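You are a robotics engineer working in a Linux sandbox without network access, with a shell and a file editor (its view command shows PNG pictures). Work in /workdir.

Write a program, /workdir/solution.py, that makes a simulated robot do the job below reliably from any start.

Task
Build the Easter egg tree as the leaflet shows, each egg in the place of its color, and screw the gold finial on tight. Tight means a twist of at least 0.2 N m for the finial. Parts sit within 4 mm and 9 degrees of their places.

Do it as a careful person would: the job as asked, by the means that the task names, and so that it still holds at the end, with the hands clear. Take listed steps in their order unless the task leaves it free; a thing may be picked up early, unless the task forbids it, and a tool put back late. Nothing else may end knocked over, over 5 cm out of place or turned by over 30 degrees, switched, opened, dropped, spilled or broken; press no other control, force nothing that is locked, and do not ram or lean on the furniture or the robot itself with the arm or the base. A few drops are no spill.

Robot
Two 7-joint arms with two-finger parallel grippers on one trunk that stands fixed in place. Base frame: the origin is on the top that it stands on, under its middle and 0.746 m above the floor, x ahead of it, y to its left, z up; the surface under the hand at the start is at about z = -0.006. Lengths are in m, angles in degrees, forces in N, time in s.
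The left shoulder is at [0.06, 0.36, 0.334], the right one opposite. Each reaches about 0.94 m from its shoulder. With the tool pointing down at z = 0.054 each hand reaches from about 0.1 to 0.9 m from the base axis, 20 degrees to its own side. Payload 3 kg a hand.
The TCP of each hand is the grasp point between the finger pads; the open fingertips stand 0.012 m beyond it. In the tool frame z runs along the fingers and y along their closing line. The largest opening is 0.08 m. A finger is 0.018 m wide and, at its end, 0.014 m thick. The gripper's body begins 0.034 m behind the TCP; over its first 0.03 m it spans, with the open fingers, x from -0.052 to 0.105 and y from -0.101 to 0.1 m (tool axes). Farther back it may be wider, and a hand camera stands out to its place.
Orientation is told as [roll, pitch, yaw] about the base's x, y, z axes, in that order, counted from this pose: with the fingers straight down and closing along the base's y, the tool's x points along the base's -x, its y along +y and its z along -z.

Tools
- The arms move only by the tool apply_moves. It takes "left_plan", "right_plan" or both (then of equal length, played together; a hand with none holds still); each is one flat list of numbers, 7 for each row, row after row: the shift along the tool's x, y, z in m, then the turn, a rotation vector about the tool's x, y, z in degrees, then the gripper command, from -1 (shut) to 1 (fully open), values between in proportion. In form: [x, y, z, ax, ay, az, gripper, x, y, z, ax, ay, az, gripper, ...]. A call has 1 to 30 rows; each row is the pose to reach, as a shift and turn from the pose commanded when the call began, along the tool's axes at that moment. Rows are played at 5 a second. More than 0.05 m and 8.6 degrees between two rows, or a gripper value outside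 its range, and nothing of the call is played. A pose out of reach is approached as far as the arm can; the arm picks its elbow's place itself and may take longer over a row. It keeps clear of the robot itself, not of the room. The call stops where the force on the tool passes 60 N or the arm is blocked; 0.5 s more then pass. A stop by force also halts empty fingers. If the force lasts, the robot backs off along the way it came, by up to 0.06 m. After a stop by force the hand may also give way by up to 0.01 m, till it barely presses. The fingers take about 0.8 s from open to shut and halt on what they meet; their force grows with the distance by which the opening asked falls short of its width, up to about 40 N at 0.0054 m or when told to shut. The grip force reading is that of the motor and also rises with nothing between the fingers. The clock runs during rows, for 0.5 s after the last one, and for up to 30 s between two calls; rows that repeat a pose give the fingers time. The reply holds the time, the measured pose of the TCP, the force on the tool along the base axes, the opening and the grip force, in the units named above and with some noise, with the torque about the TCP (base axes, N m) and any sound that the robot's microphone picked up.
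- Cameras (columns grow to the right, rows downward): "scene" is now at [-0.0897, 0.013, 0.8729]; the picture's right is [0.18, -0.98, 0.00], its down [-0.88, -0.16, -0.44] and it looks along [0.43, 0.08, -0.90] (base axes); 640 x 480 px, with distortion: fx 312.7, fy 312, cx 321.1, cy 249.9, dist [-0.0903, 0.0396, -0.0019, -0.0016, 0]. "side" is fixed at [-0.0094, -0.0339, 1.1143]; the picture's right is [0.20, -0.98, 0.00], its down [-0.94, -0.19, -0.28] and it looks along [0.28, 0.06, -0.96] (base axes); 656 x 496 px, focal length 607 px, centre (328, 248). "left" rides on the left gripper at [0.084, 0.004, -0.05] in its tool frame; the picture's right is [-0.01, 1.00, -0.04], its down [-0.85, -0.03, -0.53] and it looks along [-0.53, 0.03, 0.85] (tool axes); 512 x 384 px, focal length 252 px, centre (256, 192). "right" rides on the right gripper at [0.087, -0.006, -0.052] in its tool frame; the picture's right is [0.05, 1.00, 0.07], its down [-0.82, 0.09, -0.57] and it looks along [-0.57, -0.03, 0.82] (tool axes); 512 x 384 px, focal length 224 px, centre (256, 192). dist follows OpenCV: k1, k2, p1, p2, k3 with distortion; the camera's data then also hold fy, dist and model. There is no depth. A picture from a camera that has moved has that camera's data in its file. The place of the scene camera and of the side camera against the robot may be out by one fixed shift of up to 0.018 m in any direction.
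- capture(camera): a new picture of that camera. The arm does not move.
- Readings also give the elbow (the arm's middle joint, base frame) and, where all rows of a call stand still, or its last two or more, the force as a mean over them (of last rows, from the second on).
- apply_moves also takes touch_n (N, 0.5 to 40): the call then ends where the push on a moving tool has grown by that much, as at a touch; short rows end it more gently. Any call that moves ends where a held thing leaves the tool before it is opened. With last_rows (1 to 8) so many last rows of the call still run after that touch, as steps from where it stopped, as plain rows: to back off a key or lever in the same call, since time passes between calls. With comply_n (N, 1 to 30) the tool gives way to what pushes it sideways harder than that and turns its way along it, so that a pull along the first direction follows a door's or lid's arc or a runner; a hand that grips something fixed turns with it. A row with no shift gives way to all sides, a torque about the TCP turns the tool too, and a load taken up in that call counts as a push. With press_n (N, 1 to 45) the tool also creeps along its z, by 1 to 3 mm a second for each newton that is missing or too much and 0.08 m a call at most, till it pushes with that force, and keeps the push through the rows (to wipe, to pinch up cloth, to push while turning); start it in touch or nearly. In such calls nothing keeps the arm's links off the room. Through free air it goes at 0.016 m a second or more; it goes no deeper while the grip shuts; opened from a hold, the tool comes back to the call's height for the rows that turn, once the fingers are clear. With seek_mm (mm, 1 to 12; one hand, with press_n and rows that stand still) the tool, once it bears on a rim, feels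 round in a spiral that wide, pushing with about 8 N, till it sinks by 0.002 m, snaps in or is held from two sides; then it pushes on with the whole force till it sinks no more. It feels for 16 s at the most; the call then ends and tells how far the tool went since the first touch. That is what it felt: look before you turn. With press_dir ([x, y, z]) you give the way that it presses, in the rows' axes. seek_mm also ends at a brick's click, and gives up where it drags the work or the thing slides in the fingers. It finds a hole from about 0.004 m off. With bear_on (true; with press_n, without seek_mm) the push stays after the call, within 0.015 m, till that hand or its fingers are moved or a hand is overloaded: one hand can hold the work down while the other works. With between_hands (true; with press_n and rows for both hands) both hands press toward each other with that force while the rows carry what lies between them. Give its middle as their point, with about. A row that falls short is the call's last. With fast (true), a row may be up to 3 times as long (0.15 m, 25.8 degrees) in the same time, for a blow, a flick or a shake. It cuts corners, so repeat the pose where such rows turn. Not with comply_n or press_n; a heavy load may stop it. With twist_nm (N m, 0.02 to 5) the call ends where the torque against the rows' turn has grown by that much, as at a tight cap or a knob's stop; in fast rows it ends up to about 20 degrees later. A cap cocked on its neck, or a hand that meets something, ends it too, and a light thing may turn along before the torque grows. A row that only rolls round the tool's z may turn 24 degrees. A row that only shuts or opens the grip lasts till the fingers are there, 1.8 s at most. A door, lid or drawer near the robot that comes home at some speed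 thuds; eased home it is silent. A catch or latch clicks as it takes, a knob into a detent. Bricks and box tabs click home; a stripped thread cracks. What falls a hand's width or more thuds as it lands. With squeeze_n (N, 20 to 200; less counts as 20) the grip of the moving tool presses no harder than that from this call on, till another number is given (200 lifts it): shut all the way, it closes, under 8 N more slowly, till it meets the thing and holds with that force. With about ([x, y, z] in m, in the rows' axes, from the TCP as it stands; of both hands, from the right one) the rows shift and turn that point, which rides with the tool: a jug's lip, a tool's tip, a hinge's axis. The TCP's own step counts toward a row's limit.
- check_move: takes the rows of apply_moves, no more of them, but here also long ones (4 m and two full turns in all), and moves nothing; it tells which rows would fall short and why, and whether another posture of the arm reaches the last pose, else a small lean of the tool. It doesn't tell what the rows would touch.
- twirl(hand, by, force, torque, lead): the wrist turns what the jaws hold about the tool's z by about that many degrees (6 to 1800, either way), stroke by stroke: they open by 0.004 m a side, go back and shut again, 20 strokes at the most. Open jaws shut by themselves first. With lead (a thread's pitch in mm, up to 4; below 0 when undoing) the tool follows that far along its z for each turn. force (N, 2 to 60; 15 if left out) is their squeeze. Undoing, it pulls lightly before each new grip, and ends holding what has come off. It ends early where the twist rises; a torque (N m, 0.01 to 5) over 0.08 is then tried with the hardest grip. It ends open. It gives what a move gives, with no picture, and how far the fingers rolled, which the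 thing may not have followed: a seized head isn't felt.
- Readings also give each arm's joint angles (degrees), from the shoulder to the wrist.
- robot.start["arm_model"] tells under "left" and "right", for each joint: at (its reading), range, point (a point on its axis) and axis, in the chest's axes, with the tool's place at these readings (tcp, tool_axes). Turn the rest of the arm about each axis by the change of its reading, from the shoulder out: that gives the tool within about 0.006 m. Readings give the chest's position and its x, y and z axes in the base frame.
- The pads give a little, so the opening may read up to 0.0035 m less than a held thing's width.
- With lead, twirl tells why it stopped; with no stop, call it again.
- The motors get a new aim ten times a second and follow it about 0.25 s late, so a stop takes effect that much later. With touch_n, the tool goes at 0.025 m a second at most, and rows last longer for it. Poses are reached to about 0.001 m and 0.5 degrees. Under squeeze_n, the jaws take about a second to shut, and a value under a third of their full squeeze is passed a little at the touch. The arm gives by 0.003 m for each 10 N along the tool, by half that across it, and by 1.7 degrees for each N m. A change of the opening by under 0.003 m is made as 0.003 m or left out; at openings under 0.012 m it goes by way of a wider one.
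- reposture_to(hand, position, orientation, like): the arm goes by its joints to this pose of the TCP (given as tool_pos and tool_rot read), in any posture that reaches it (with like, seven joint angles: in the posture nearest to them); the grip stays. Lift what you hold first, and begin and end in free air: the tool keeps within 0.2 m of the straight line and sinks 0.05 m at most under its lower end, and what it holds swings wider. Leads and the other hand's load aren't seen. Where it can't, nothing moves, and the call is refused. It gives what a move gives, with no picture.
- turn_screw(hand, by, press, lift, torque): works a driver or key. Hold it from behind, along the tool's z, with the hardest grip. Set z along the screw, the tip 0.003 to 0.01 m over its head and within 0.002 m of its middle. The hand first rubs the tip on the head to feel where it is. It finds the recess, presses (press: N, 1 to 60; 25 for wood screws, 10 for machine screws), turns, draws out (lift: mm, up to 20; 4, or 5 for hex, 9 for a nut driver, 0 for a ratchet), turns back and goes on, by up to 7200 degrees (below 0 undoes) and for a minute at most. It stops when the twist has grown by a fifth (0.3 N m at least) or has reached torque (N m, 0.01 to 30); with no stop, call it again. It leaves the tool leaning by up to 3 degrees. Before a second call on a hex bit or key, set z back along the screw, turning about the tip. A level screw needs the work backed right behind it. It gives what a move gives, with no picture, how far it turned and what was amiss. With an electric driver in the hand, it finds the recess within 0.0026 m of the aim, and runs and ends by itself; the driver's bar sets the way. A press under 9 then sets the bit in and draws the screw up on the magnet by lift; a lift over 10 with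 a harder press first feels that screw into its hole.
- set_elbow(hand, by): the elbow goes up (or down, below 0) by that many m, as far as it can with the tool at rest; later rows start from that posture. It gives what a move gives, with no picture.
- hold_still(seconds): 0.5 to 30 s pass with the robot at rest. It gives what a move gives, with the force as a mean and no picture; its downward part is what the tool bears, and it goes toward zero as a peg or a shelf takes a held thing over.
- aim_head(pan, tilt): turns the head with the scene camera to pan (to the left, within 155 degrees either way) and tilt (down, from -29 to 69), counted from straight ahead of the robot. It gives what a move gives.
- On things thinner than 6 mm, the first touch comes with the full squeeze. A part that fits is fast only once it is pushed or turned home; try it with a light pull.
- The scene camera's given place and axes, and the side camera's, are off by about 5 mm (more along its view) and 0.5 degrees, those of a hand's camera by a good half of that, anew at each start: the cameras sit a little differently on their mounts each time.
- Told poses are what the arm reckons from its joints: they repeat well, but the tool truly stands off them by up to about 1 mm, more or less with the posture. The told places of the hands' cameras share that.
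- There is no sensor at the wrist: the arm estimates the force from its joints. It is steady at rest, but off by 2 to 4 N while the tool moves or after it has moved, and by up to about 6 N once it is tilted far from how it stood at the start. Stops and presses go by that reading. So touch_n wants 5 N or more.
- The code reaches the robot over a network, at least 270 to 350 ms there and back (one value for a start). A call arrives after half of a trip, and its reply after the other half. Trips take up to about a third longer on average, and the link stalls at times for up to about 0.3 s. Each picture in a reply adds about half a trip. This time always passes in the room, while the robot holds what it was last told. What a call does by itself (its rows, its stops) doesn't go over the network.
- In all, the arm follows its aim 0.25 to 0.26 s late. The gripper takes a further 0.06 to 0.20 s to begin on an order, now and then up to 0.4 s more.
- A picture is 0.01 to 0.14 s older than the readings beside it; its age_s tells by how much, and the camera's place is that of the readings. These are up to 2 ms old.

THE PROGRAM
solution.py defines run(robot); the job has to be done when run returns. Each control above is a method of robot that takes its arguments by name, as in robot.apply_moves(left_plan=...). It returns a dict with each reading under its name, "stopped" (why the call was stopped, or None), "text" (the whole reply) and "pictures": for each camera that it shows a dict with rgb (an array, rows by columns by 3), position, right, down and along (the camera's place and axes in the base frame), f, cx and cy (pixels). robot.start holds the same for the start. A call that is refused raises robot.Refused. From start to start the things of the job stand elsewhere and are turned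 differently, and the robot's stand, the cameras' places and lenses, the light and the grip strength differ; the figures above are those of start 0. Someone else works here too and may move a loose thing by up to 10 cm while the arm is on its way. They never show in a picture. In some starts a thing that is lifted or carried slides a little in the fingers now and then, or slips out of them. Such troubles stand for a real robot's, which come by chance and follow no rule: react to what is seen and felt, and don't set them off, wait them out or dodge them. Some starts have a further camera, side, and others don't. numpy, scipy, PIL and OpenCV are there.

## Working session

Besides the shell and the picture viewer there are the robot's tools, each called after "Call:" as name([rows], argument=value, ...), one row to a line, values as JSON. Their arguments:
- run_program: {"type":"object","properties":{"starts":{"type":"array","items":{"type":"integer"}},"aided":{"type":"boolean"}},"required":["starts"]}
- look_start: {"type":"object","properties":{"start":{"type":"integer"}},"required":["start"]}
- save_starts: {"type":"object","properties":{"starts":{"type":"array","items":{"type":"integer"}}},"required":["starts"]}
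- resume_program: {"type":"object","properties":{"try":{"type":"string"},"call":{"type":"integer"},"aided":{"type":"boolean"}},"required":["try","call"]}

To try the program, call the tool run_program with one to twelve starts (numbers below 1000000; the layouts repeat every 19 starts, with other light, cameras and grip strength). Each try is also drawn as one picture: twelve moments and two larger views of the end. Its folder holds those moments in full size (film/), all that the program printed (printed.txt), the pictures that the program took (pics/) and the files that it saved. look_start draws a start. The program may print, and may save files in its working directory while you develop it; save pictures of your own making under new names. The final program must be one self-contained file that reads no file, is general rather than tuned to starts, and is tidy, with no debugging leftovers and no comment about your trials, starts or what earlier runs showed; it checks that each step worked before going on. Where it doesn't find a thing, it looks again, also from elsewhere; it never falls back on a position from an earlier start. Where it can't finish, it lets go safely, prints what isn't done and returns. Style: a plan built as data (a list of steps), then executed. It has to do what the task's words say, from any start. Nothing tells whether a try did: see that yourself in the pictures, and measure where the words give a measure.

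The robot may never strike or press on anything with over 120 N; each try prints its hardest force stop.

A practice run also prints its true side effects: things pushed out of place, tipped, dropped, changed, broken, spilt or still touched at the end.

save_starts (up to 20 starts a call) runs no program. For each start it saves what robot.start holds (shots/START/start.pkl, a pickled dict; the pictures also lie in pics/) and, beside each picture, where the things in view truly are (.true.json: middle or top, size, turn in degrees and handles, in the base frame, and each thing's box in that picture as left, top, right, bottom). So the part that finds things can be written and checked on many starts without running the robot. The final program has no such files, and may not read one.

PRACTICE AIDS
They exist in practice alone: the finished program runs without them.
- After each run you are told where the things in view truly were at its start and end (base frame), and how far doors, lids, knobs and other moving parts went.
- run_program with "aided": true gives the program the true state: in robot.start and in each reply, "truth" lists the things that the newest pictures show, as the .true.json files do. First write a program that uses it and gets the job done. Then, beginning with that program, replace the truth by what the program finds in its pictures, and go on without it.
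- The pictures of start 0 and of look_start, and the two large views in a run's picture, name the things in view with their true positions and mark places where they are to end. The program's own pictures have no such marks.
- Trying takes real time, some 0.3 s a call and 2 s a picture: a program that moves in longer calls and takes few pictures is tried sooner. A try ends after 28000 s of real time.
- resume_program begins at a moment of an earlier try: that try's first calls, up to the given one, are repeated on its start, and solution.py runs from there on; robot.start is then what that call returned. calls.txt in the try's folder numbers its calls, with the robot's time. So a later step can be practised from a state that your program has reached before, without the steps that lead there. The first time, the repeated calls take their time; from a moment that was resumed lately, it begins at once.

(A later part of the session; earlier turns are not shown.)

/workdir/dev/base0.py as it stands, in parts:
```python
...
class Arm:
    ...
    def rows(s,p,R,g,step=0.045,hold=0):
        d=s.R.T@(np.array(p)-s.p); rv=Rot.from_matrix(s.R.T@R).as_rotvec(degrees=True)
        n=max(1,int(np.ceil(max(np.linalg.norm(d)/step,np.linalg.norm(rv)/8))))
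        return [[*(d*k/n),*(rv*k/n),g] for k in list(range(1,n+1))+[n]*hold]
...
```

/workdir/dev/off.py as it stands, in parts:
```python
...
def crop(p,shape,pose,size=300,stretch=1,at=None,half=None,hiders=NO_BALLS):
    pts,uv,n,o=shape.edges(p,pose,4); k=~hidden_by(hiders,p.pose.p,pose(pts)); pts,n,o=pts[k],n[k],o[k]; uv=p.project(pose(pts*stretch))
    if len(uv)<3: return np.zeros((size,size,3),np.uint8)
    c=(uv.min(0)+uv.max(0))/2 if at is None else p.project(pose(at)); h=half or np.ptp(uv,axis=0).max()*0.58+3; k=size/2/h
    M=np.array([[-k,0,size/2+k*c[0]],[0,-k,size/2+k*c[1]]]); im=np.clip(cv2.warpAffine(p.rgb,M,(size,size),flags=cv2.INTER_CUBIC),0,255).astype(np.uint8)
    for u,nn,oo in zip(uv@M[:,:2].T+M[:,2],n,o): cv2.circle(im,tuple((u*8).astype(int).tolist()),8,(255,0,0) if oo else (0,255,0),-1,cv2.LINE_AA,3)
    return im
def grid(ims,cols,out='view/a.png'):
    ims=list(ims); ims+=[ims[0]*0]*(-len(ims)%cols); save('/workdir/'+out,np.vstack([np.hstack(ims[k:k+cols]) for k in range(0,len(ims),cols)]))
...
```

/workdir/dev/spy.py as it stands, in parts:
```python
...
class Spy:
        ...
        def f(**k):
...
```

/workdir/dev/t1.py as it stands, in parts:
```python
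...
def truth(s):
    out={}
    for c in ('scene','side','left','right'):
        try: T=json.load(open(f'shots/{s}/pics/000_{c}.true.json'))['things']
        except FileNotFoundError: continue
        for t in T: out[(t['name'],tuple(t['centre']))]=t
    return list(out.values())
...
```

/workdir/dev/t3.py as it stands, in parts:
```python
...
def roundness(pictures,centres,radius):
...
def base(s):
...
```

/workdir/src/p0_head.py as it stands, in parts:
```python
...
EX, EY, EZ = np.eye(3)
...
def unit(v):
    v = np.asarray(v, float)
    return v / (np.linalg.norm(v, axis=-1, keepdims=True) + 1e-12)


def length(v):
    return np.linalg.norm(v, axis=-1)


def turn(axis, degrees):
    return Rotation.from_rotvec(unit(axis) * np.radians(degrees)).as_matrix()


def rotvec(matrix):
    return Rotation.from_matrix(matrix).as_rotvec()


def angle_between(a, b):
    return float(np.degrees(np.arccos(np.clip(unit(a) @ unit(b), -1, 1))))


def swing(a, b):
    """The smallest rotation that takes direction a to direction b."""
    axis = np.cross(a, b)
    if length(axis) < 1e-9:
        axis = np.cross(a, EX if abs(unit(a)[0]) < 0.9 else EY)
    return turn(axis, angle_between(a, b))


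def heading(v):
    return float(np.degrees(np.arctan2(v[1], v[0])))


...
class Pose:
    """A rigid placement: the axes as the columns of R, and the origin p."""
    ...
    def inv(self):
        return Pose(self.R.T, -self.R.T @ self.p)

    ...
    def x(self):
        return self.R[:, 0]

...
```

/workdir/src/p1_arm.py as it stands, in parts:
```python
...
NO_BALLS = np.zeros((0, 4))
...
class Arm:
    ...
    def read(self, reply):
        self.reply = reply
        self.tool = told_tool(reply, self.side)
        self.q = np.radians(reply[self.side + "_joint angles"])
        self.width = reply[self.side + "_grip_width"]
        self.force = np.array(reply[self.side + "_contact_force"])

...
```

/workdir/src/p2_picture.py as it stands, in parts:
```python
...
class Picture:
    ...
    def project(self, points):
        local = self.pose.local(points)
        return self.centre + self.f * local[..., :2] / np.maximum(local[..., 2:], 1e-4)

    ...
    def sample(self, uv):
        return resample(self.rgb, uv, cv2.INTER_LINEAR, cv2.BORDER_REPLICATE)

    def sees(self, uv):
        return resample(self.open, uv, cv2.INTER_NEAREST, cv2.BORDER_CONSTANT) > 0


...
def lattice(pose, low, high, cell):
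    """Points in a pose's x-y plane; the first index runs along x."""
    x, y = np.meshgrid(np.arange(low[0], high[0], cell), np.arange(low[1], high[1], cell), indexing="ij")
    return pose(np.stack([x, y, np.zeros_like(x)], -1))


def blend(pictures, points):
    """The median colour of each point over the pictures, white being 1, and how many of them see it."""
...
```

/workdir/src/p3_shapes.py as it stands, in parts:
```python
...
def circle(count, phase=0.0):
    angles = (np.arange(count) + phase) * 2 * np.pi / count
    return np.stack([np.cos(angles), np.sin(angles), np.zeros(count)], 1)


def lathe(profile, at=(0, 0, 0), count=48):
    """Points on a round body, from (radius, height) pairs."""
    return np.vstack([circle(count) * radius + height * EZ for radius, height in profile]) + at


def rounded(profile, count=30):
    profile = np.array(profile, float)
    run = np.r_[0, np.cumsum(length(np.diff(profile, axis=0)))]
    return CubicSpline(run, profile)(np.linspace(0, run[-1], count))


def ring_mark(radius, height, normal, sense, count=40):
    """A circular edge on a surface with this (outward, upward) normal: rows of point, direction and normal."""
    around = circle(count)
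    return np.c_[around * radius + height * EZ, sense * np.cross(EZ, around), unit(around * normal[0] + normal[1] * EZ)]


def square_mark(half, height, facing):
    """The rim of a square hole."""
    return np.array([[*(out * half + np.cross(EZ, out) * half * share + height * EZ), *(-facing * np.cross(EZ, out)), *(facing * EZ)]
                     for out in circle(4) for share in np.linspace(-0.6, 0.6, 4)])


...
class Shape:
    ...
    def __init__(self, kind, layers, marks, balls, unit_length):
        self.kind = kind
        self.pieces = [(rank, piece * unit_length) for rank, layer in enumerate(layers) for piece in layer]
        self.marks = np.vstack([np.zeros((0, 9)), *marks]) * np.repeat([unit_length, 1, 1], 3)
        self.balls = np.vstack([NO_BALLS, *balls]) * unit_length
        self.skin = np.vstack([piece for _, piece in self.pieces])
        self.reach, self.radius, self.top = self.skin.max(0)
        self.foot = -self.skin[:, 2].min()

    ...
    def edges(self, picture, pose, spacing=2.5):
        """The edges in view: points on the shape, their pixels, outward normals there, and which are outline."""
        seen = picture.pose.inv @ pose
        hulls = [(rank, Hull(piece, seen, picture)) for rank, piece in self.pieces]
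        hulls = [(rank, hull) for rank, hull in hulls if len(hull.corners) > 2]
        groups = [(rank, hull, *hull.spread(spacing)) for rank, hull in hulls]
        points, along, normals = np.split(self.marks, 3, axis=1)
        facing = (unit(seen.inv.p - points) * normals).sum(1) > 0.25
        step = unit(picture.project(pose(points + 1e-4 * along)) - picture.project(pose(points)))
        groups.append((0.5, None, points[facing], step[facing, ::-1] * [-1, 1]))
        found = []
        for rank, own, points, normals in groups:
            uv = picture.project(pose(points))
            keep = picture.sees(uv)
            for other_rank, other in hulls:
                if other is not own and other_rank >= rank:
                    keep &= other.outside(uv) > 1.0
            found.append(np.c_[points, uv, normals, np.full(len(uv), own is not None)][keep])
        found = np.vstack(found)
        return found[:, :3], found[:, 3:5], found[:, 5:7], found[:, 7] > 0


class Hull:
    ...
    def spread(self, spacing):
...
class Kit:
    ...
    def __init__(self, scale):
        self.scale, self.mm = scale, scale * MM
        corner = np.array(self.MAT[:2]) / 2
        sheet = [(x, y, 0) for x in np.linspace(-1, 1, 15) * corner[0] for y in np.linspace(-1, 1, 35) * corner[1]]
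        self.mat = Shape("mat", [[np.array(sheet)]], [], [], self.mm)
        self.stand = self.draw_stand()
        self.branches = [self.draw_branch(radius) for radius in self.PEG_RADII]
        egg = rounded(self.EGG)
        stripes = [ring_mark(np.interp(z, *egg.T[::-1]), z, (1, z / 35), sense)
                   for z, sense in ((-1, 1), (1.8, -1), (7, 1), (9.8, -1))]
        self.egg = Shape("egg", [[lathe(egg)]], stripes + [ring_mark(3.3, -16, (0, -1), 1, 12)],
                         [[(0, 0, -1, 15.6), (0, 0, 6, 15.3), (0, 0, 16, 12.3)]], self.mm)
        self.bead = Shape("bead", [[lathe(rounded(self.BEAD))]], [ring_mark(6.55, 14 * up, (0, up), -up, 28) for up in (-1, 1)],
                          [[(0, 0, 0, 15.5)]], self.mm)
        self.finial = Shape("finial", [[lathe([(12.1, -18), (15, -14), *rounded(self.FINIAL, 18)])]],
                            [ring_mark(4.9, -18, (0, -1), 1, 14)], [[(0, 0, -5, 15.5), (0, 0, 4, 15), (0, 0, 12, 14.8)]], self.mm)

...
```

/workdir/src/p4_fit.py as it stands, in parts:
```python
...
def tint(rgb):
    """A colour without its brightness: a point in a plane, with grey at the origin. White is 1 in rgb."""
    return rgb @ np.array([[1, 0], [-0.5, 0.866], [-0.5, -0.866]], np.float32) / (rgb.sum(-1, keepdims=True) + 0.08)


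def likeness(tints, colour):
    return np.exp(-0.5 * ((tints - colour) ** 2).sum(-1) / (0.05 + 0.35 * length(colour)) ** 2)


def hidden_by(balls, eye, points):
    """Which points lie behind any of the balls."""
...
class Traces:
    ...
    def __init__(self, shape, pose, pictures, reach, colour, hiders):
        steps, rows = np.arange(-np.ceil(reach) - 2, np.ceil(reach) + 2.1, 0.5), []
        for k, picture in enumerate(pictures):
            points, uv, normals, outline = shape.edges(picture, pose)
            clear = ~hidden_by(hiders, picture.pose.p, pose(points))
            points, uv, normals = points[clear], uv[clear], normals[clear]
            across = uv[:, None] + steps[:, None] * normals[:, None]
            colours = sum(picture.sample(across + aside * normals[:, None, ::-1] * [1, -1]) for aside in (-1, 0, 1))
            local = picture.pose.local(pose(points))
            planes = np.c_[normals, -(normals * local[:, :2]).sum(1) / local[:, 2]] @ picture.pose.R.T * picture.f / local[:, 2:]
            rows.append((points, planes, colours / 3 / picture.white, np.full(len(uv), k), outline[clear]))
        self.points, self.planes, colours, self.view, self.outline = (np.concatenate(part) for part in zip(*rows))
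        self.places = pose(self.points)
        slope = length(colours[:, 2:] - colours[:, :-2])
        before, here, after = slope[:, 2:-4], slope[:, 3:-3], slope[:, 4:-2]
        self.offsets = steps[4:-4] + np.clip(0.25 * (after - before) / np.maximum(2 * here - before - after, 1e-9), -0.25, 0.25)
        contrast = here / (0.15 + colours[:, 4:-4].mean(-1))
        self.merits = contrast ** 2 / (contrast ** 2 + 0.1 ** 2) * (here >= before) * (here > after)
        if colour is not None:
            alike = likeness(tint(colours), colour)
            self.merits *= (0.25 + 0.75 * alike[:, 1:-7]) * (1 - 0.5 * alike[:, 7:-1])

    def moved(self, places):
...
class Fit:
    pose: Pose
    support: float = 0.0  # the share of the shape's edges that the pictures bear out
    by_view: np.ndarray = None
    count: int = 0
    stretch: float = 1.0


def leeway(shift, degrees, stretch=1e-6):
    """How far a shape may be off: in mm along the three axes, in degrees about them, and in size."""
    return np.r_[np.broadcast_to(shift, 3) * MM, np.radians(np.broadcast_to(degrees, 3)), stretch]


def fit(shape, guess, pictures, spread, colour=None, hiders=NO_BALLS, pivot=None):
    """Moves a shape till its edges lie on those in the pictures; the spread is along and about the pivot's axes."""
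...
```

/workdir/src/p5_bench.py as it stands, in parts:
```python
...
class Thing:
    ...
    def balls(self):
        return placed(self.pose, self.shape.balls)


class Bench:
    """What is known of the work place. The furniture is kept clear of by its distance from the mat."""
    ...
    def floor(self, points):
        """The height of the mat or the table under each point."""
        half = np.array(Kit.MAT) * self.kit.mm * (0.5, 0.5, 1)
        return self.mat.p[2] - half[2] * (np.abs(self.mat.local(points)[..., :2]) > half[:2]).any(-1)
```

View /workdir/view/a.png

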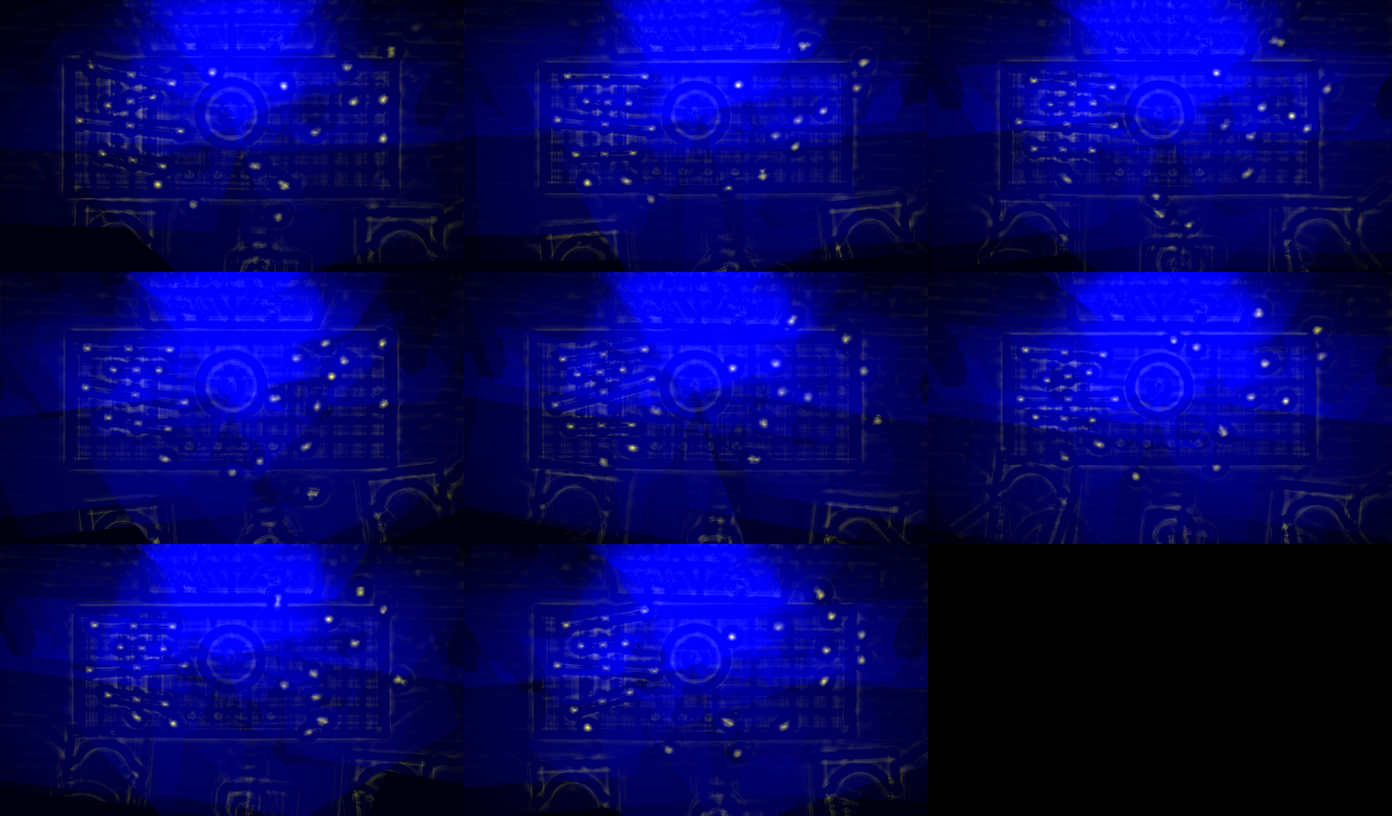

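```bash
cd /workdir && cat > dev/t4.py <<'E'
from dev.t3 import *
def colour_at(pictures,centre,radius):
    found=[]
    for p in pictures:
        ring=np.vstack([circle(12)*radius*k for k in (0.3,0.55,0.75)])@swing(EZ,centre-p.pose.p).T+centre
        uv=p.project(ring); found.append((p.sample(uv)/p.white)[p.sees(uv)])
    found=np.vstack(found); return np.median(tint(found),axis=0),np.median(found.mean(1))
def best_views(P,pt,n=4,hiders=NO_BALLS):
    ok=[p for p in P if p.sees(p.project(np.array([pt])))[0] and not hidden_by(hiders,p.pose.p,np.array([pt]))[0]]
    return sorted(ok,key=lambda p:length(p.pose.p-pt))[:n]
def hyps(K,c):
    up=lambda sh,z:[(sh,Pose(p=c+z*K.mm*EZ),leeway((2.5,2.5,2),(2,2,.01)))]
    ly=lambda sh,tilt,z,n,per=360:[(sh,Pose(turn(EZ,y)@turn(EY,tilt),c-K.mm*EZ)@Pose(p=-z*K.mm*EZ),leeway((3,3,2),(5,5,20))) for y in np.arange(n)*per/n]
    return dict(egg=up(K.egg,0),eggL=ly(K.egg,100,2,8),bead=up(K.bead,-2),beadL=ly(K.bead,90,0,4,180),fin=up(K.finial,2),finL=ly(K.finial,90,5,8))
if __name__=='__main__':
  for s in map(int,sys.argv[1:]):
    E,D,P,S=base(s); B=E.bench; K=B.kit; H=B.stand.balls()
    g=lattice(B.mat,(-0.36,-0.58),(0.32,0.58),0.0025); g[...,2]=B.floor(g)+16*K.mm
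    sc,w=roundness(S,g,15.4*K.mm)
    pk=np.argwhere((sc==cv2.dilate(sc,np.ones((13,13))))&(sc>0.22)); pk=pk[np.argsort(-sc[tuple(pk.T)])]
    T=[x for x in truth(s) if 'branch' not in x['name']]; C=np.array([x['centre'] for x in T]); print('start',s,P[0].white,P[-1].white); t=time.time(); rows=[]
    for i,j in pk:
        c=g[i,j]; V=best_views(S,c,4,H); col,br=colour_at(V,c,15*K.mm); d=length(C[:,:2]-c[:2]); name=(T[d.argmin()]['name'][:6]+str(T[d.argmin()]['tilt'])) if d.min()<0.015 else '-'
        if length(col)<0.05 and name=='-': continue
        F={k:max((fit(sh,po,V,sp,col,H) for sh,po,sp in v),key=lambda f:f.support) for k,v in hyps(K,c).items()}; b=max(F,key=lambda k:F[k].support)
        rows.append('%-10s r%2d hue %4.0f sat %.2f v %.2f '%(name,sc[i,j]*100,heading(col),length(col),br)+' '.join('%s %2d'%(k,f.support*100) for k,f in F.items())+' -> '+b)
    print('\n'.join(sorted(rows)),time.time()-t)
E
python -m dev.t4 0 4 6 2>&1 | grep -v -i warn
```

```text
start 0 [260.869 253.767 250.389] [260.869 253.767 250.389]
-          r22 hue -139 sat 0.09 v 0.36 egg 14 eggL 15 bead 15 beadL 20 fin 14 finL 25 -> finL
-          r23 hue -139 sat 0.09 v 0.33 egg 17 eggL 16 bead 15 beadL 21 fin 20 finL 26 -> finL
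-          r27 hue -138 sat 0.12 v 0.25 egg 16 eggL 19 bead 19 beadL 22 fin 18 finL 23 -> finL
-          r27 hue -139 sat 0.11 v 0.21 egg 20 eggL 19 bead 18 beadL 23 fin 24 finL 22 -> fin
-          r27 hue -140 sat 0.11 v 0.28 egg 17 eggL 18 bead 16 beadL 24 fin 20 finL 29 -> finL
-          r40 hue   47 sat 0.27 v 0.51 egg 19 eggL 24 bead 25 beadL 31 fin 19 finL 69 -> finL
blue p0    r39 hue -150 sat 0.17 v 0.68 egg 36 eggL 20 bead 17 beadL 28 fin 32 finL 23 -> egg
blue p0    r56 hue -152 sat 0.18 v 0.63 egg 35 eggL 21 bead 22 beadL 33 fin 34 finL 25 -> egg
green 0    r38 hue  143 sat 0.14 v 0.52 egg 39 eggL 26 bead 22 beadL 36 fin 42 finL 28 -> fin
green 0    r56 hue  142 sat 0.14 v 0.53 egg 41 eggL 26 bead 26 beadL 44 fin 42 finL 29 -> beadL
pink p0    r46 hue  -23 sat 0.14 v 0.48 egg 51 eggL 26 bead 30 beadL 58 fin 57 finL 30 -> beadL
pink p100  r30 hue  -27 sat 0.14 v 0.52 egg 23 eggL 33 bead 23 beadL 35 fin 22 finL 28 -> beadL
spacer0    r28 hue   38 sat 0.10 v 0.72 egg 19 eggL 15 bead 44 beadL 25 fin 19 finL 17 -> bead
spacer0    r32 hue   36 sat 0.10 v 0.68 egg 22 eggL 16 bead 47 beadL 27 fin 21 finL 15 -> bead
spacer0    r60 hue   37 sat 0.11 v 0.67 egg 26 eggL 27 bead 73 beadL 57 fin 36 finL 30 -> bead
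spacer0    r63 hue   36 sat 0.14 v 0.44 egg 35 eggL 30 bead 73 beadL 60 fin 35 finL 32 -> bead
yellow0    r39 hue   51 sat 0.24 v 0.53 egg 37 eggL 21 bead 18 beadL 30 fin 49 finL 28 -> fin
yellow0    r54 hue   51 sat 0.22 v 0.72 egg 41 eggL 23 bead 23 beadL 41 fin 50 finL 25 -> fin 8.672735691070557
start 4 [267.753 248.146 249.17 ] [267.753 248.146 249.17 ]
-          r23 hue -137 sat 0.09 v 0.17 egg 13 eggL 15 bead 12 beadL 16 fin 12 finL 20 -> finL
-          r26 hue -138 sat 0.11 v 0.22 egg 16 eggL 20 bead 18 beadL 24 fin 24 finL 23 -> beadL
-          r36 hue   46 sat 0.34 v 0.40 egg 24 eggL 24 bead 30 beadL 35 fin 31 finL 72 -> finL
blue p0    r48 hue -153 sat 0.18 v 0.45 egg 47 eggL 29 bead 33 beadL 46 fin 50 finL 32 -> fin
blue p100  r51 hue -153 sat 0.19 v 0.46 egg 34 eggL 52 bead 35 beadL 48 fin 34 finL 56 -> finL
green 0    r35 hue  137 sat 0.14 v 0.46 egg 53 eggL 28 bead 31 beadL 47 fin 50 finL 29 -> egg
green 0    r35 hue  138 sat 0.13 v 0.46 egg 48 eggL 25 bead 27 beadL 43 fin 45 finL 28 -> egg
pink p0    r42 hue  -31 sat 0.13 v 0.58 egg 55 eggL 26 bead 31 beadL 48 fin 51 finL 29 -> egg
pink p0    r45 hue  -31 sat 0.13 v 0.58 egg 51 eggL 26 bead 26 beadL 49 fin 50 finL 29 -> egg
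spacer0    r37 hue   35 sat 0.11 v 0.55 egg 25 eggL 24 bead 63 beadL 39 fin 33 finL 30 -> bead
spacer0    r61 hue   35 sat 0.12 v 0.52 egg 25 eggL 26 bead 70 beadL 52 fin 33 finL 31 -> bead
spacer0    r62 hue   34 sat 0.14 v 0.43 egg 34 eggL 34 bead 67 beadL 47 fin 37 finL 34 -> bead
spacer180  r36 hue   35 sat 0.13 v 0.49 egg 19 eggL 24 bead 52 beadL 32 fin 17 finL 21 -> bead
yellow0    r39 hue   48 sat 0.27 v 0.43 egg 37 eggL 23 bead 21 beadL 34 fin 47 finL 26 -> fin
yellow0    r46 hue   49 sat 0.25 v 0.52 egg 48 eggL 26 bead 29 beadL 41 fin 57 finL 29 -> fin 7.524405241012573
start 6 [253.655 265.883 245.534] [253.655 265.883 245.534]
-          r23 hue -143 sat 0.10 v 0.12 egg 14 eggL 17 bead 14 beadL 17 fin 17 finL 18 -> finL
-          r24 hue -145 sat 0.13 v 0.11 egg 15 eggL 18 bead 18 beadL 21 fin 19 finL 22 -> finL
-          r38 hue   46 sat 0.32 v 0.34 egg 24 eggL 26 bead 26 beadL 35 fin 32 finL 73 -> finL
blue p0    r39 hue -149 sat 0.19 v 0.47 egg 39 eggL 22 bead 20 beadL 34 fin 36 finL 23 -> egg
blue p100  r47 hue -149 sat 0.19 v 0.53 egg 28 eggL 46 bead 31 beadL 46 fin 31 finL 48 -> finL
green 0    r41 hue  145 sat 0.15 v 0.39 egg 44 eggL 23 bead 24 beadL 36 fin 41 finL 31 -> egg
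green 100  r51 hue  142 sat 0.16 v 0.36 egg 30 eggL 49 bead 30 beadL 43 fin 29 finL 48 -> eggL
pink p0    r45 hue  -21 sat 0.15 v 0.41 egg 51 eggL 26 bead 32 beadL 47 fin 54 finL 29 -> fin
pink p0    r47 hue  -21 sat 0.14 v 0.49 egg 51 eggL 26 bead 31 beadL 44 fin 45 finL 28 -> egg
spacer0    r42 hue   40 sat 0.16 v 0.30 egg 21 eggL 22 bead 57 beadL 32 fin 23 finL 22 -> bead
spacer0    r43 hue   39 sat 0.13 v 0.44 egg 20 eggL 20 bead 60 beadL 37 fin 23 finL 22 -> bead
spacer0    r62 hue   38 sat 0.14 v 0.41 egg 28 eggL 26 bead 70 beadL 48 fin 34 finL 28 -> bead
spacer0    r66 hue   39 sat 0.14 v 0.40 egg 33 eggL 27 bead 71 beadL 49 fin 38 finL 33 -> bead
yellow0    r42 hue   53 sat 0.27 v 0.40 egg 42 eggL 20 bead 21 beadL 31 fin 49 finL 25 -> fin
yellow64   r37 hue   53 sat 0.27 v 0.45 egg 25 eggL 35 bead 26 beadL 31 fin 26 finL 35 -> eggL 7.241676092147827
```

```bash
cd /workdir && cat > dev/t5.py <<'E'
from dev.t4 import *
ims=[]
for s in (1,4,6,8):
    E,D,P,S=base(s); B=E.bench; K=B.kit; H=B.stand.balls()
    T=[x for x in truth(s) if 'egg' in x['name']]
    T.sort(key=lambda t:length(best_views(P,np.array(t['centre']),1,H)[0].pose.p-t['centre']))
    for t in T[:3]:
        c=np.array(t['centre'])-(0.006*EZ if t['tilt']<5 else 0); V=best_views(P,c,4,H); col,br=colour_at(V,c,0.014)
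        f=max((fit(sh,po,V,sp,col,H) for sh,po,sp in hyps(K,c)['egg' if t['tilt']<5 else 'eggL']),key=lambda f:f.support)
        print(s,t['name'],t['tilt'],f.by_view,(f.pose((0,0,6.2*K.mm))-t['centre'])*1000,angle_between(f.pose.z,EZ))
        ims+=[crop(p,K.egg,f.pose,260) for p in V[:2]]
grid(ims,6)
E
python -m dev.t5 2>&1 | grep -v -i warn
```

```text
1 green peg egg 0 [0.508 0.365 0.403 0.415] [ 0.347  0.14  -0.731] 1.2759872140173227
1 blue peg egg 0 [0.397 0.335 0.355 0.346] [ 0.176 -0.473 -0.715] 1.1624986479579367
1 yellow peg egg 0 [0.456 0.438 0.38  0.47 ] [ 0.322 -0.624 -0.863] 0.7870879271987836
4 pink peg egg 0 [0.544 0.601 0.564 0.507] [ 1.09  -0.745  0.135] 1.01944782918615
4 yellow peg egg 0 [0.345 0.426 0.379 0.387] [ 1.616 -1.262 -0.04 ] 1.2828250731256474
4 green peg egg 0 [0.433 0.539 0.505 0.47 ] [ 0.689 -0.951  0.388] 1.12041164679115
6 green peg egg 100 [0.445 0.511 0.317 0.495] [ 0.385  0.376 -0.541] 100.83601122166901
6 yellow peg egg 64 [0.245 0.244 0.224 0.274] [-4.449  0.761 -0.159] 104.65735107928126
6 blue peg egg 0 [0.342 0.418 0.372 0.365] [-0.014  0.513  0.196] 0.5248249593602952
8 yellow peg egg 0 [0.471 0.406 0.337 0.291] [ 0.596 -0.306  0.701] 0.3541942497561233
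8 blue peg egg 100 [0.404 0.418 0.428 0.399] [-4.445 -3.427  0.692] 79.35817354113217
8 pink peg egg 0 [0.291 0.385 0.372 0.361] [0.283 0.265 0.945] 2.654064921833166
```

View /workdir/view/a.png

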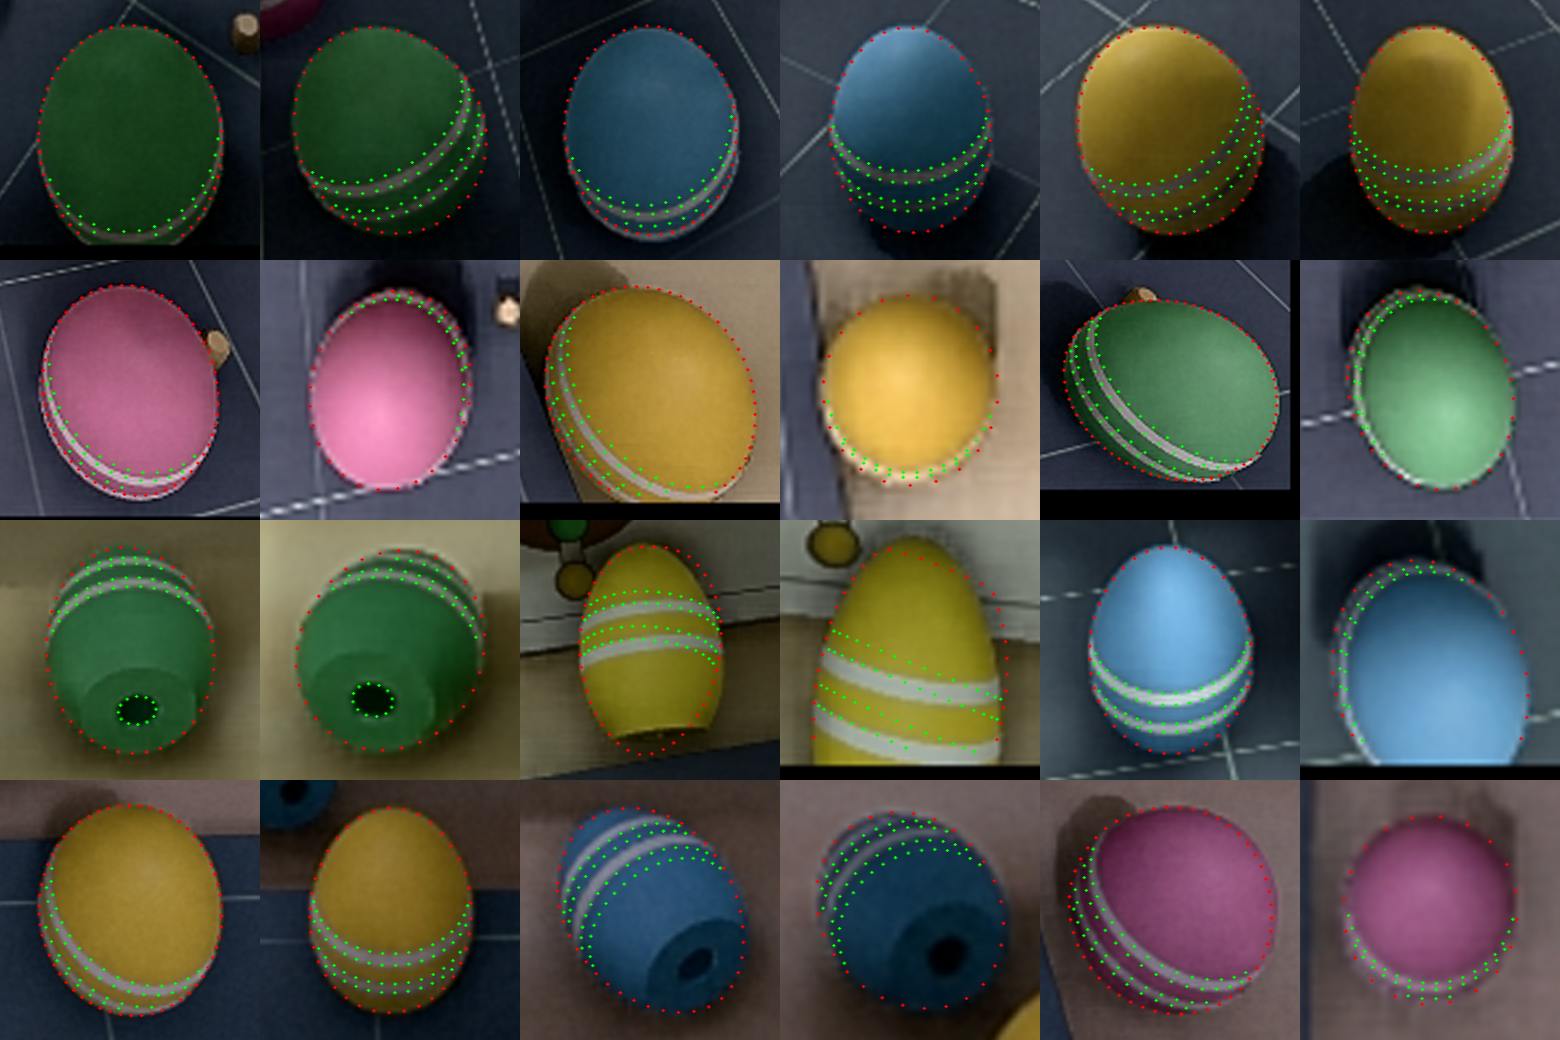

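```bash
cd /workdir && python - <<'E'
s=open('src/p3_shapes.py').read()
s=s.replace('''def ring_mark(radius, height, normal, sense, count=40):
    """A circular edge on a surface with this (outward, upward) normal: rows of point, direction and normal."""
    around = circle(count)
    return np.c_[around * radius + height * EZ, sense * np.cross(EZ, around), unit(around * normal[0] + normal[1] * EZ)]
''','''OUTLINE, PALE, DARK = 0, 1, -1


def ring_mark(radius, height, normal, sense, beyond, count):
    """A circular edge on a surface with this (outward, upward) normal: rows of point, direction, normal and what lies beyond."""
    around = circle(count)
    return np.c_[around * radius + height * EZ, sense * np.cross(EZ, around), unit(around * normal[0] + normal[1] * EZ),
                 np.full(count, beyond)]
''')
s=s.replace('''    return np.array([[*(out * half + np.cross(EZ, out) * half * share + height * EZ), *(-facing * np.cross(EZ, out)), *(facing * EZ)]
                     for out in circle(4) for share in np.linspace(-0.6, 0.6, 4)])''','''    return np.array([[*((out + along * share) * half + height * EZ), *(-facing * along), *(facing * EZ), DARK]
                     for out, along in zip(circle(4), circle(4, 1)) for share in np.linspace(-0.6, 0.6, 4)])''')
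s=s.replace("np.vstack([np.zeros((0, 9)), *marks]) * np.repeat([unit_length, 1, 1], 3)","np.vstack([np.zeros((0, 10)), *marks]) * np.repeat([unit_length, 1], [3, 7])")
s=s.replace("outward normals there, and which are outline.","outward normals there, and their sorts.")
s=s.replace('''        groups = [(rank, hull, *hull.spread(spacing)) for rank, hull in hulls]
        points, along, normals = np.split(self.marks, 3, axis=1)
        facing = (unit(seen.inv.p - points) * normals).sum(1) > 0.25
''','''        groups = [(rank, hull, *hull.spread(spacing), OUTLINE) for rank, hull in hulls]
        points, along, normals, sorts = np.split(self.marks, [3, 6, 9], axis=1)
        facing = (unit(seen.inv.p - points) * normals).sum(1) > 0.3
''')
s=s.replace("step[facing, ::-1] * [-1, 1]))","step[facing, ::-1] * [-1, 1], sorts[facing, 0]))")
s=s.replace("for rank, own, points, normals in groups:","for rank, own, points, normals, sorts in groups:")
s=s.replace("np.full(len(uv), own is not None)]","np.full(len(uv), sorts)]").replace("found[:, 7] > 0","found[:, 7]")
s=s.replace("z, (1, z / 35), sense)","z, (1, z / 35), sense, PALE, 30)").replace("(0, -1), 1, 12)","(0, -1), 1, DARK, 12)").replace("(0, -1), 1, 14)","(0, -1), 1, DARK, 14)")
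s=s.replace('''[[lathe(rounded(self.BEAD))]], [ring_mark(6.55, 14 * up, (0, up), -up, 28) for up in (-1, 1)],
                          [[''','''[[lathe(rounded(self.BEAD))]],
                          [ring_mark(6.55, 14 * up, (0, up), -up, DARK, 24) for up in (-1, 1)], [[''')
open('src/p3_shapes.py','w').write(s)
s=open('src/p4_fit.py').read()
s=s.replace("normals, outline = shape","normals, sorts = shape").replace("outline[clear]","sorts[clear]").replace("self.outline","self.sorts")
s=s.replace('''        if colour is not None:
            alike = likeness(tint(colours), colour)
            self.merits *= (0.25 + 0.75 * alike[:, 1:-7]) * (1 - 0.5 * alike[:, 7:-1])
''','''        paleness = colours.min(-1)
        self.merits *= (paleness[:, 5:-3] - paleness[:, 3:-5]) * self.sorts[:, None] >= 0
        if colour is not None:
            outline = self.sorts == OUTLINE
            alike = likeness(tint(colours[outline]), colour)
            self.merits[outline] *= np.minimum(1, 0.3 + alike[:, :-8]) * (1 - 0.35 * alike[:, 8:])
''')
s=s.replace("contrast ** 2 + 0.1 ** 2","contrast ** 2 + 0.08 ** 2")
s=s.replace('''    stretch: float = 1.0

''','''    stretch: float = 1.0

    @property
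    def evidence(self):
        return self.count * (self.support - 0.3)

''')
open('src/p4_fit.py','w').write(s)
s=open('dev/off.py').read().replace("(255,0,0) if oo else","(255,0,0) if not oo else"); open('dev/off.py','w').write(s)
s=open('dev/t4.py').read()
s=s.replace("key=lambda f:f.support","key=lambda f:f.evidence").replace("key=lambda k:F[k].support","key=lambda k:F[k].evidence").replace("'%s %2d'%(k,f.support*100)","'%s %2d/%3d'%(k,f.support*100,f.evidence)").replace("eggL=ly(K.egg,100,2,8)","eggL=ly(K.egg,100,2,8),eggT=ly(K.egg,60,0,8)").replace("(5,5,20)","(10,10,20)")
open('dev/t4.py','w').write(s)
E
python -m dev.t4 0 6 8 2>&1 | grep -v -i warn
```

```text
start 0 [260.869 253.767 250.389] [260.869 253.767 250.389]
-          r22 hue -139 sat 0.09 v 0.36 egg 18/-29 eggL 21/-29 eggT 20/-27 bead 19/-22 beadL 29/  0 fin 20/-12 finL 32/  3 -> finL
-          r24 hue -139 sat 0.09 v 0.33 egg 24/-14 eggL 23/-21 eggT 22/-25 bead 20/-22 beadL 32/  4 fin 26/ -5 finL 34/  7 -> finL
-          r26 hue -138 sat 0.11 v 0.21 egg 25/-13 eggL 26/-12 eggT 26/-10 bead 28/ -2 beadL 33/  7 fin 33/  5 finL 28/ -2 -> beadL
-          r27 hue -138 sat 0.12 v 0.25 egg 22/-23 eggL 28/ -4 eggT 27/ -7 bead 30/  0 beadL 33/  6 fin 24/ -7 finL 35/  8 -> finL
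-          r27 hue -140 sat 0.11 v 0.28 egg 24/-16 eggL 25/-18 eggT 24/-16 bead 19/-23 beadL 35/  9 fin 24/ -8 finL 39/ 19 -> finL
-          r40 hue   47 sat 0.27 v 0.51 egg 23/-18 eggL 32/  7 eggT 26/ -9 bead 29/ -1 beadL 40/ 20 fin 25/ -6 finL 80/ 89 -> finL
blue p0    r39 hue -150 sat 0.17 v 0.67 egg 44/ 43 eggL 29/  0 eggT 41/ 35 bead 28/ -2 beadL 44/ 24 fin 42/ 22 finL 33/  6 -> egg
blue p0    r56 hue -152 sat 0.18 v 0.64 egg 47/ 51 eggL 33/  9 eggT 50/ 62 bead 29/  0 beadL 52/ 33 fin 48/ 25 finL 38/ 13 -> eggT
green 0    r38 hue  143 sat 0.14 v 0.52 egg 51/ 58 eggL 38/ 24 eggT 55/ 70 bead 30/  0 beadL 53/ 25 fin 54/ 29 finL 36/ 11 -> eggT
green 0    r55 hue  142 sat 0.14 v 0.53 egg 52/ 65 eggL 43/ 37 eggT 55/ 75 bead 30/  0 beadL 60/ 45 fin 54/ 33 finL 43/ 20 -> eggT
pink p0    r46 hue  -23 sat 0.14 v 0.48 egg 67/102 eggL 57/ 64 eggT 65/110 bead 36/ 16 beadL 71/ 65 fin 68/ 62 finL 39/ 23 -> eggT
pink p100  r31 hue  -27 sat 0.14 v 0.52 egg 33/  9 eggL 45/ 51 eggT 44/ 31 bead 38/ 15 beadL 49/ 33 fin 33/  3 finL 43/ 16 -> eggL
spacer0    r28 hue   38 sat 0.10 v 0.72 egg 25/-12 eggL 23/-24 eggT 23/-23 bead 58/ 67 beadL 35/ 12 fin 27/ -4 finL 25/ -8 -> bead
spacer0    r31 hue   36 sat 0.10 v 0.70 egg 27/ -4 eggL 25/-12 eggT 23/-14 bead 63/ 54 beadL 42/ 18 fin 28/ -1 finL 24/ -7 -> bead
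spacer0    r61 hue   37 sat 0.11 v 0.67 egg 34/ 14 eggL 34/ 13 eggT 37/ 20 bead 82/115 beadL 52/ 45 fin 39/ 13 finL 39/ 18 -> bead
spacer0    r63 hue   36 sat 0.13 v 0.43 egg 40/ 28 eggL 38/ 27 eggT 49/ 58 bead 83/130 beadL 67/ 57 fin 40/ 17 finL 46/ 28 -> bead
yellow0    r39 hue   51 sat 0.24 v 0.53 egg 40/ 33 eggL 30/  2 eggT 44/ 47 bead 24/-12 beadL 42/ 22 fin 59/ 45 finL 39/ 14 -> eggT
yellow0    r54 hue   51 sat 0.22 v 0.72 egg 57/ 67 eggL 33/ 12 eggT 55/ 62 bead 29/ -2 beadL 53/ 41 fin 62/ 46 finL 35/  9 -> egg 11.287636518478394
start 6 [253.655 265.883 245.534] [253.655 265.883 245.534]
-          r23 hue -143 sat 0.10 v 0.12 egg 20/-28 eggL 24/-19 eggT 25/-15 bead 18/-28 beadL 24/ -9 fin 23/-11 finL 30/  0 -> finL
-          r24 hue -145 sat 0.13 v 0.11 egg 22/-23 eggL 27/ -9 eggT 26/-10 bead 28/ -2 beadL 30/  1 fin 28/ -1 finL 33/  7 -> finL
-          r38 hue   46 sat 0.32 v 0.34 egg 32/  6 eggL 34/ 15 eggT 30/  1 bead 31/  2 beadL 46/ 28 fin 38/ 12 finL 82/ 93 -> finL
blue p0    r39 hue -149 sat 0.19 v 0.47 egg 52/ 63 eggL 31/  6 eggT 50/ 56 bead 25/-10 beadL 50/ 30 fin 48/ 26 finL 33/  6 -> egg
blue p100  r47 hue -149 sat 0.19 v 0.53 egg 33/ 10 eggL 60/ 88 eggT 51/ 66 bead 44/ 29 beadL 57/ 51 fin 38/ 11 finL 66/ 64 -> eggL
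green 0    r41 hue  145 sat 0.15 v 0.39 egg 56/ 74 eggL 36/ 20 eggT 55/ 76 bead 25/ -8 beadL 53/ 32 fin 55/ 31 finL 47/ 25 -> eggT
green 100  r51 hue  142 sat 0.16 v 0.36 egg 39/ 30 eggL 64/108 eggT 56/ 89 bead 50/ 43 beadL 55/ 54 fin 39/ 13 finL 62/ 44 -> eggL
pink p0    r45 hue  -21 sat 0.15 v 0.41 egg 59/ 82 eggL 34/ 14 eggT 56/ 72 bead 31/  3 beadL 58/ 51 fin 63/ 48 finL 37/ 12 -> egg
pink p0    r47 hue  -21 sat 0.14 v 0.49 egg 58/ 83 eggL 41/ 33 eggT 60/ 91 bead 38/ 19 beadL 55/ 55 fin 56/ 42 finL 45/ 26 -> eggT
spacer0    r42 hue   40 sat 0.16 v 0.30 egg 27/ -7 eggL 30/  0 eggT 35/ 15 bead 70/ 90 beadL 44/ 21 fin 30/  0 finL 32/  4 -> bead
spacer0    r43 hue   39 sat 0.13 v 0.45 egg 28/ -3 eggL 25/-14 eggT 29/ -1 bead 72/ 98 beadL 44/ 30 fin 28/ -2 finL 30/  1 -> bead
spacer0    r62 hue   38 sat 0.14 v 0.41 egg 33/ 11 eggL 32/  8 eggT 35/ 17 bead 80/117 beadL 53/ 49 fin 39/ 15 finL 38/ 17 -> bead
spacer0    r66 hue   39 sat 0.14 v 0.40 egg 43/ 37 eggL 38/ 25 eggT 46/ 50 bead 83/120 beadL 61/ 48 fin 43/ 19 finL 42/ 19 -> bead
yellow0    r42 hue   53 sat 0.27 v 0.40 egg 51/ 67 eggL 33/ 10 eggT 52/ 69 bead 27/ -5 beadL 50/ 29 fin 59/ 49 finL 36/ 10 -> eggT
yellow64   r37 hue   53 sat 0.27 v 0.45 egg 31/  4 eggL 50/ 73 eggT 48/ 64 bead 29/ -1 beadL 43/ 23 fin 37/ 12 finL 47/ 31 -> eggL 9.458547353744507
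start 8 [253.591 245.654 265.887] [253.591 245.654 265.887]
-          r22 hue -148 sat 0.13 v 0.17 egg 16/-39 eggL 20/-29 eggT 20/-24 bead 23/-15 beadL 21/-13 fin 22/-11 finL 24/ -9 -> finL
-          r24 hue -148 sat 0.14 v 0.19 egg 25/-12 eggL 25/-14 eggT 26/-12 bead 25/-10 beadL 33/  6 fin 33/  6 finL 37/ 15 -> finL
-          r25 hue -149 sat 0.14 v 0.18 egg 24/-16 eggL 24/-20 eggT 28/ -3 bead 25/ -9 beadL 34/  6 fin 28/ -1 finL 36/ 11 -> finL
-          r42 hue   44 sat 0.32 v 0.35 egg 25/-13 eggL 31/  3 eggT 31/  6 bead 32/  6 beadL 41/ 23 fin 33/  5 finL 78/ 87 -> finL
blue p0    r42 hue -155 sat 0.19 v 0.42 egg 48/ 51 eggL 31/  4 eggT 44/ 43 bead 23/-14 beadL 46/ 24 fin 45/ 22 finL 35/  9 -> egg
blue p100  r51 hue -155 sat 0.21 v 0.40 egg 34/ 13 eggL 59/ 92 eggT 52/ 66 bead 47/ 34 beadL 59/ 52 fin 41/ 14 finL 58/ 38 -> eggL
green 0    r38 hue  139 sat 0.17 v 0.31 egg 50/ 67 eggL 39/ 36 eggT 45/ 51 bead 31/  4 beadL 50/ 40 fin 52/ 39 finL 44/ 24 -> egg
green 0    r46 hue  137 sat 0.17 v 0.34 egg 49/ 54 eggL 35/ 15 eggT 55/ 75 bead 40/ 23 beadL 63/ 51 fin 60/ 44 finL 44/ 23 -> eggT
pink p0    r41 hue  -31 sat 0.16 v 0.35 egg 50/ 55 eggL 36/ 16 eggT 51/ 59 bead 33/  6 beadL 54/ 35 fin 46/ 22 finL 35/  8 -> eggT
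pink p0    r54 hue  -32 sat 0.15 v 0.44 egg 57/ 82 eggL 40/ 32 eggT 60/ 94 bead 40/ 26 beadL 55/ 57 fin 60/ 50 finL 46/ 28 -> eggT
spacer0    r31 hue   35 sat 0.12 v 0.49 egg 28/ -4 eggL 30/  2 eggT 30/  3 bead 57/ 57 beadL 39/ 19 fin 26/ -5 finL 27/ -4 -> bead
spacer0    r32 hue   33 sat 0.13 v 0.43 egg 29/ -1 eggL 27/ -7 eggT 30/  0 bead 65/ 61 beadL 44/ 22 fin 32/  3 finL 32/  2 -> bead
spacer0    r65 hue   35 sat 0.19 v 0.23 egg 38/ 25 eggL 41/ 32 eggT 47/ 45 bead 82/123 beadL 62/ 61 fin 40/ 18 finL 51/ 34 -> bead
spacer0    r71 hue   36 sat 0.14 v 0.34 egg 36/ 17 eggL 32/  9 eggT 35/ 16 bead 83/119 beadL 70/ 52 fin 49/ 29 finL 37/ 14 -> bead
yellow0    r54 hue   48 sat 0.27 v 0.39 egg 48/ 54 eggL 34/ 12 eggT 48/ 58 bead 26/ -7 beadL 51/ 34 fin 47/ 26 finL 37/ 11 -> eggT
yellow0    r55 hue   48 sat 0.27 v 0.42 egg 49/ 51 eggL 36/ 18 eggT 50/ 55 bead 28/ -3 beadL 54/ 36 fin 61/ 43 finL 38/ 14 -> eggT 9.957088708877563
```

```bash
cd /workdir && cat > dev/t6.py <<'E'
from dev.t4 import *
ims=[]
for s in range(9):
    E,D,P,S=base(s); B=E.bench; K=B.kit; pl=B.sheet
    nom=Bench(K,B.mat).sheet; off=(pl.p-nom.p)@pl.z/(B.mat.x@pl.z); sh=Pose(nom.R,nom.p+B.mat.x*off)
    print(s,K.scale.round(3),round(off*1000,1),np.degrees(rotvec(nom.R.T@pl.R)))
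    g=lattice(sh,(-0.23,-0.02),(0.23,0.32),0.0008); im,c=blend([p for p in P if p.tag in('cal','post')],g)
    ims.append((np.clip(im.transpose(1,0,2)[::-1]/np.percentile(im,80)*0.9,0,1)*255).astype(np.uint8))
grid(ims,3)
E
python -m dev.t6 2>&1 | grep -v -i warn
```

```text
  return _methods._mean(a, axis=axis, dtype=dtype,
  ret = um.true_divide(
0 0.995 -0.5 [0.022 0.448 0.121]
1 0.927 -4.4 [0.048 1.444 0.22 ]
2 0.943 -13.1 [ 0.017 -0.086 -0.19 ]
3 0.984 0.5 [ 0.106  0.029 -0.281]
4 0.985 -5.8 [ 0.13  -0.519 -0.223]
5 0.929 -0.0 [ 0.04   0.    -0.175]
6 0.935 0.0 [ 0.021 -0.008 -0.014]
7 0.951 -5.7 [ 0.056 -0.03  -0.362]
8 0.958 -5.1 [ 0.107 -1.16   0.012]
```

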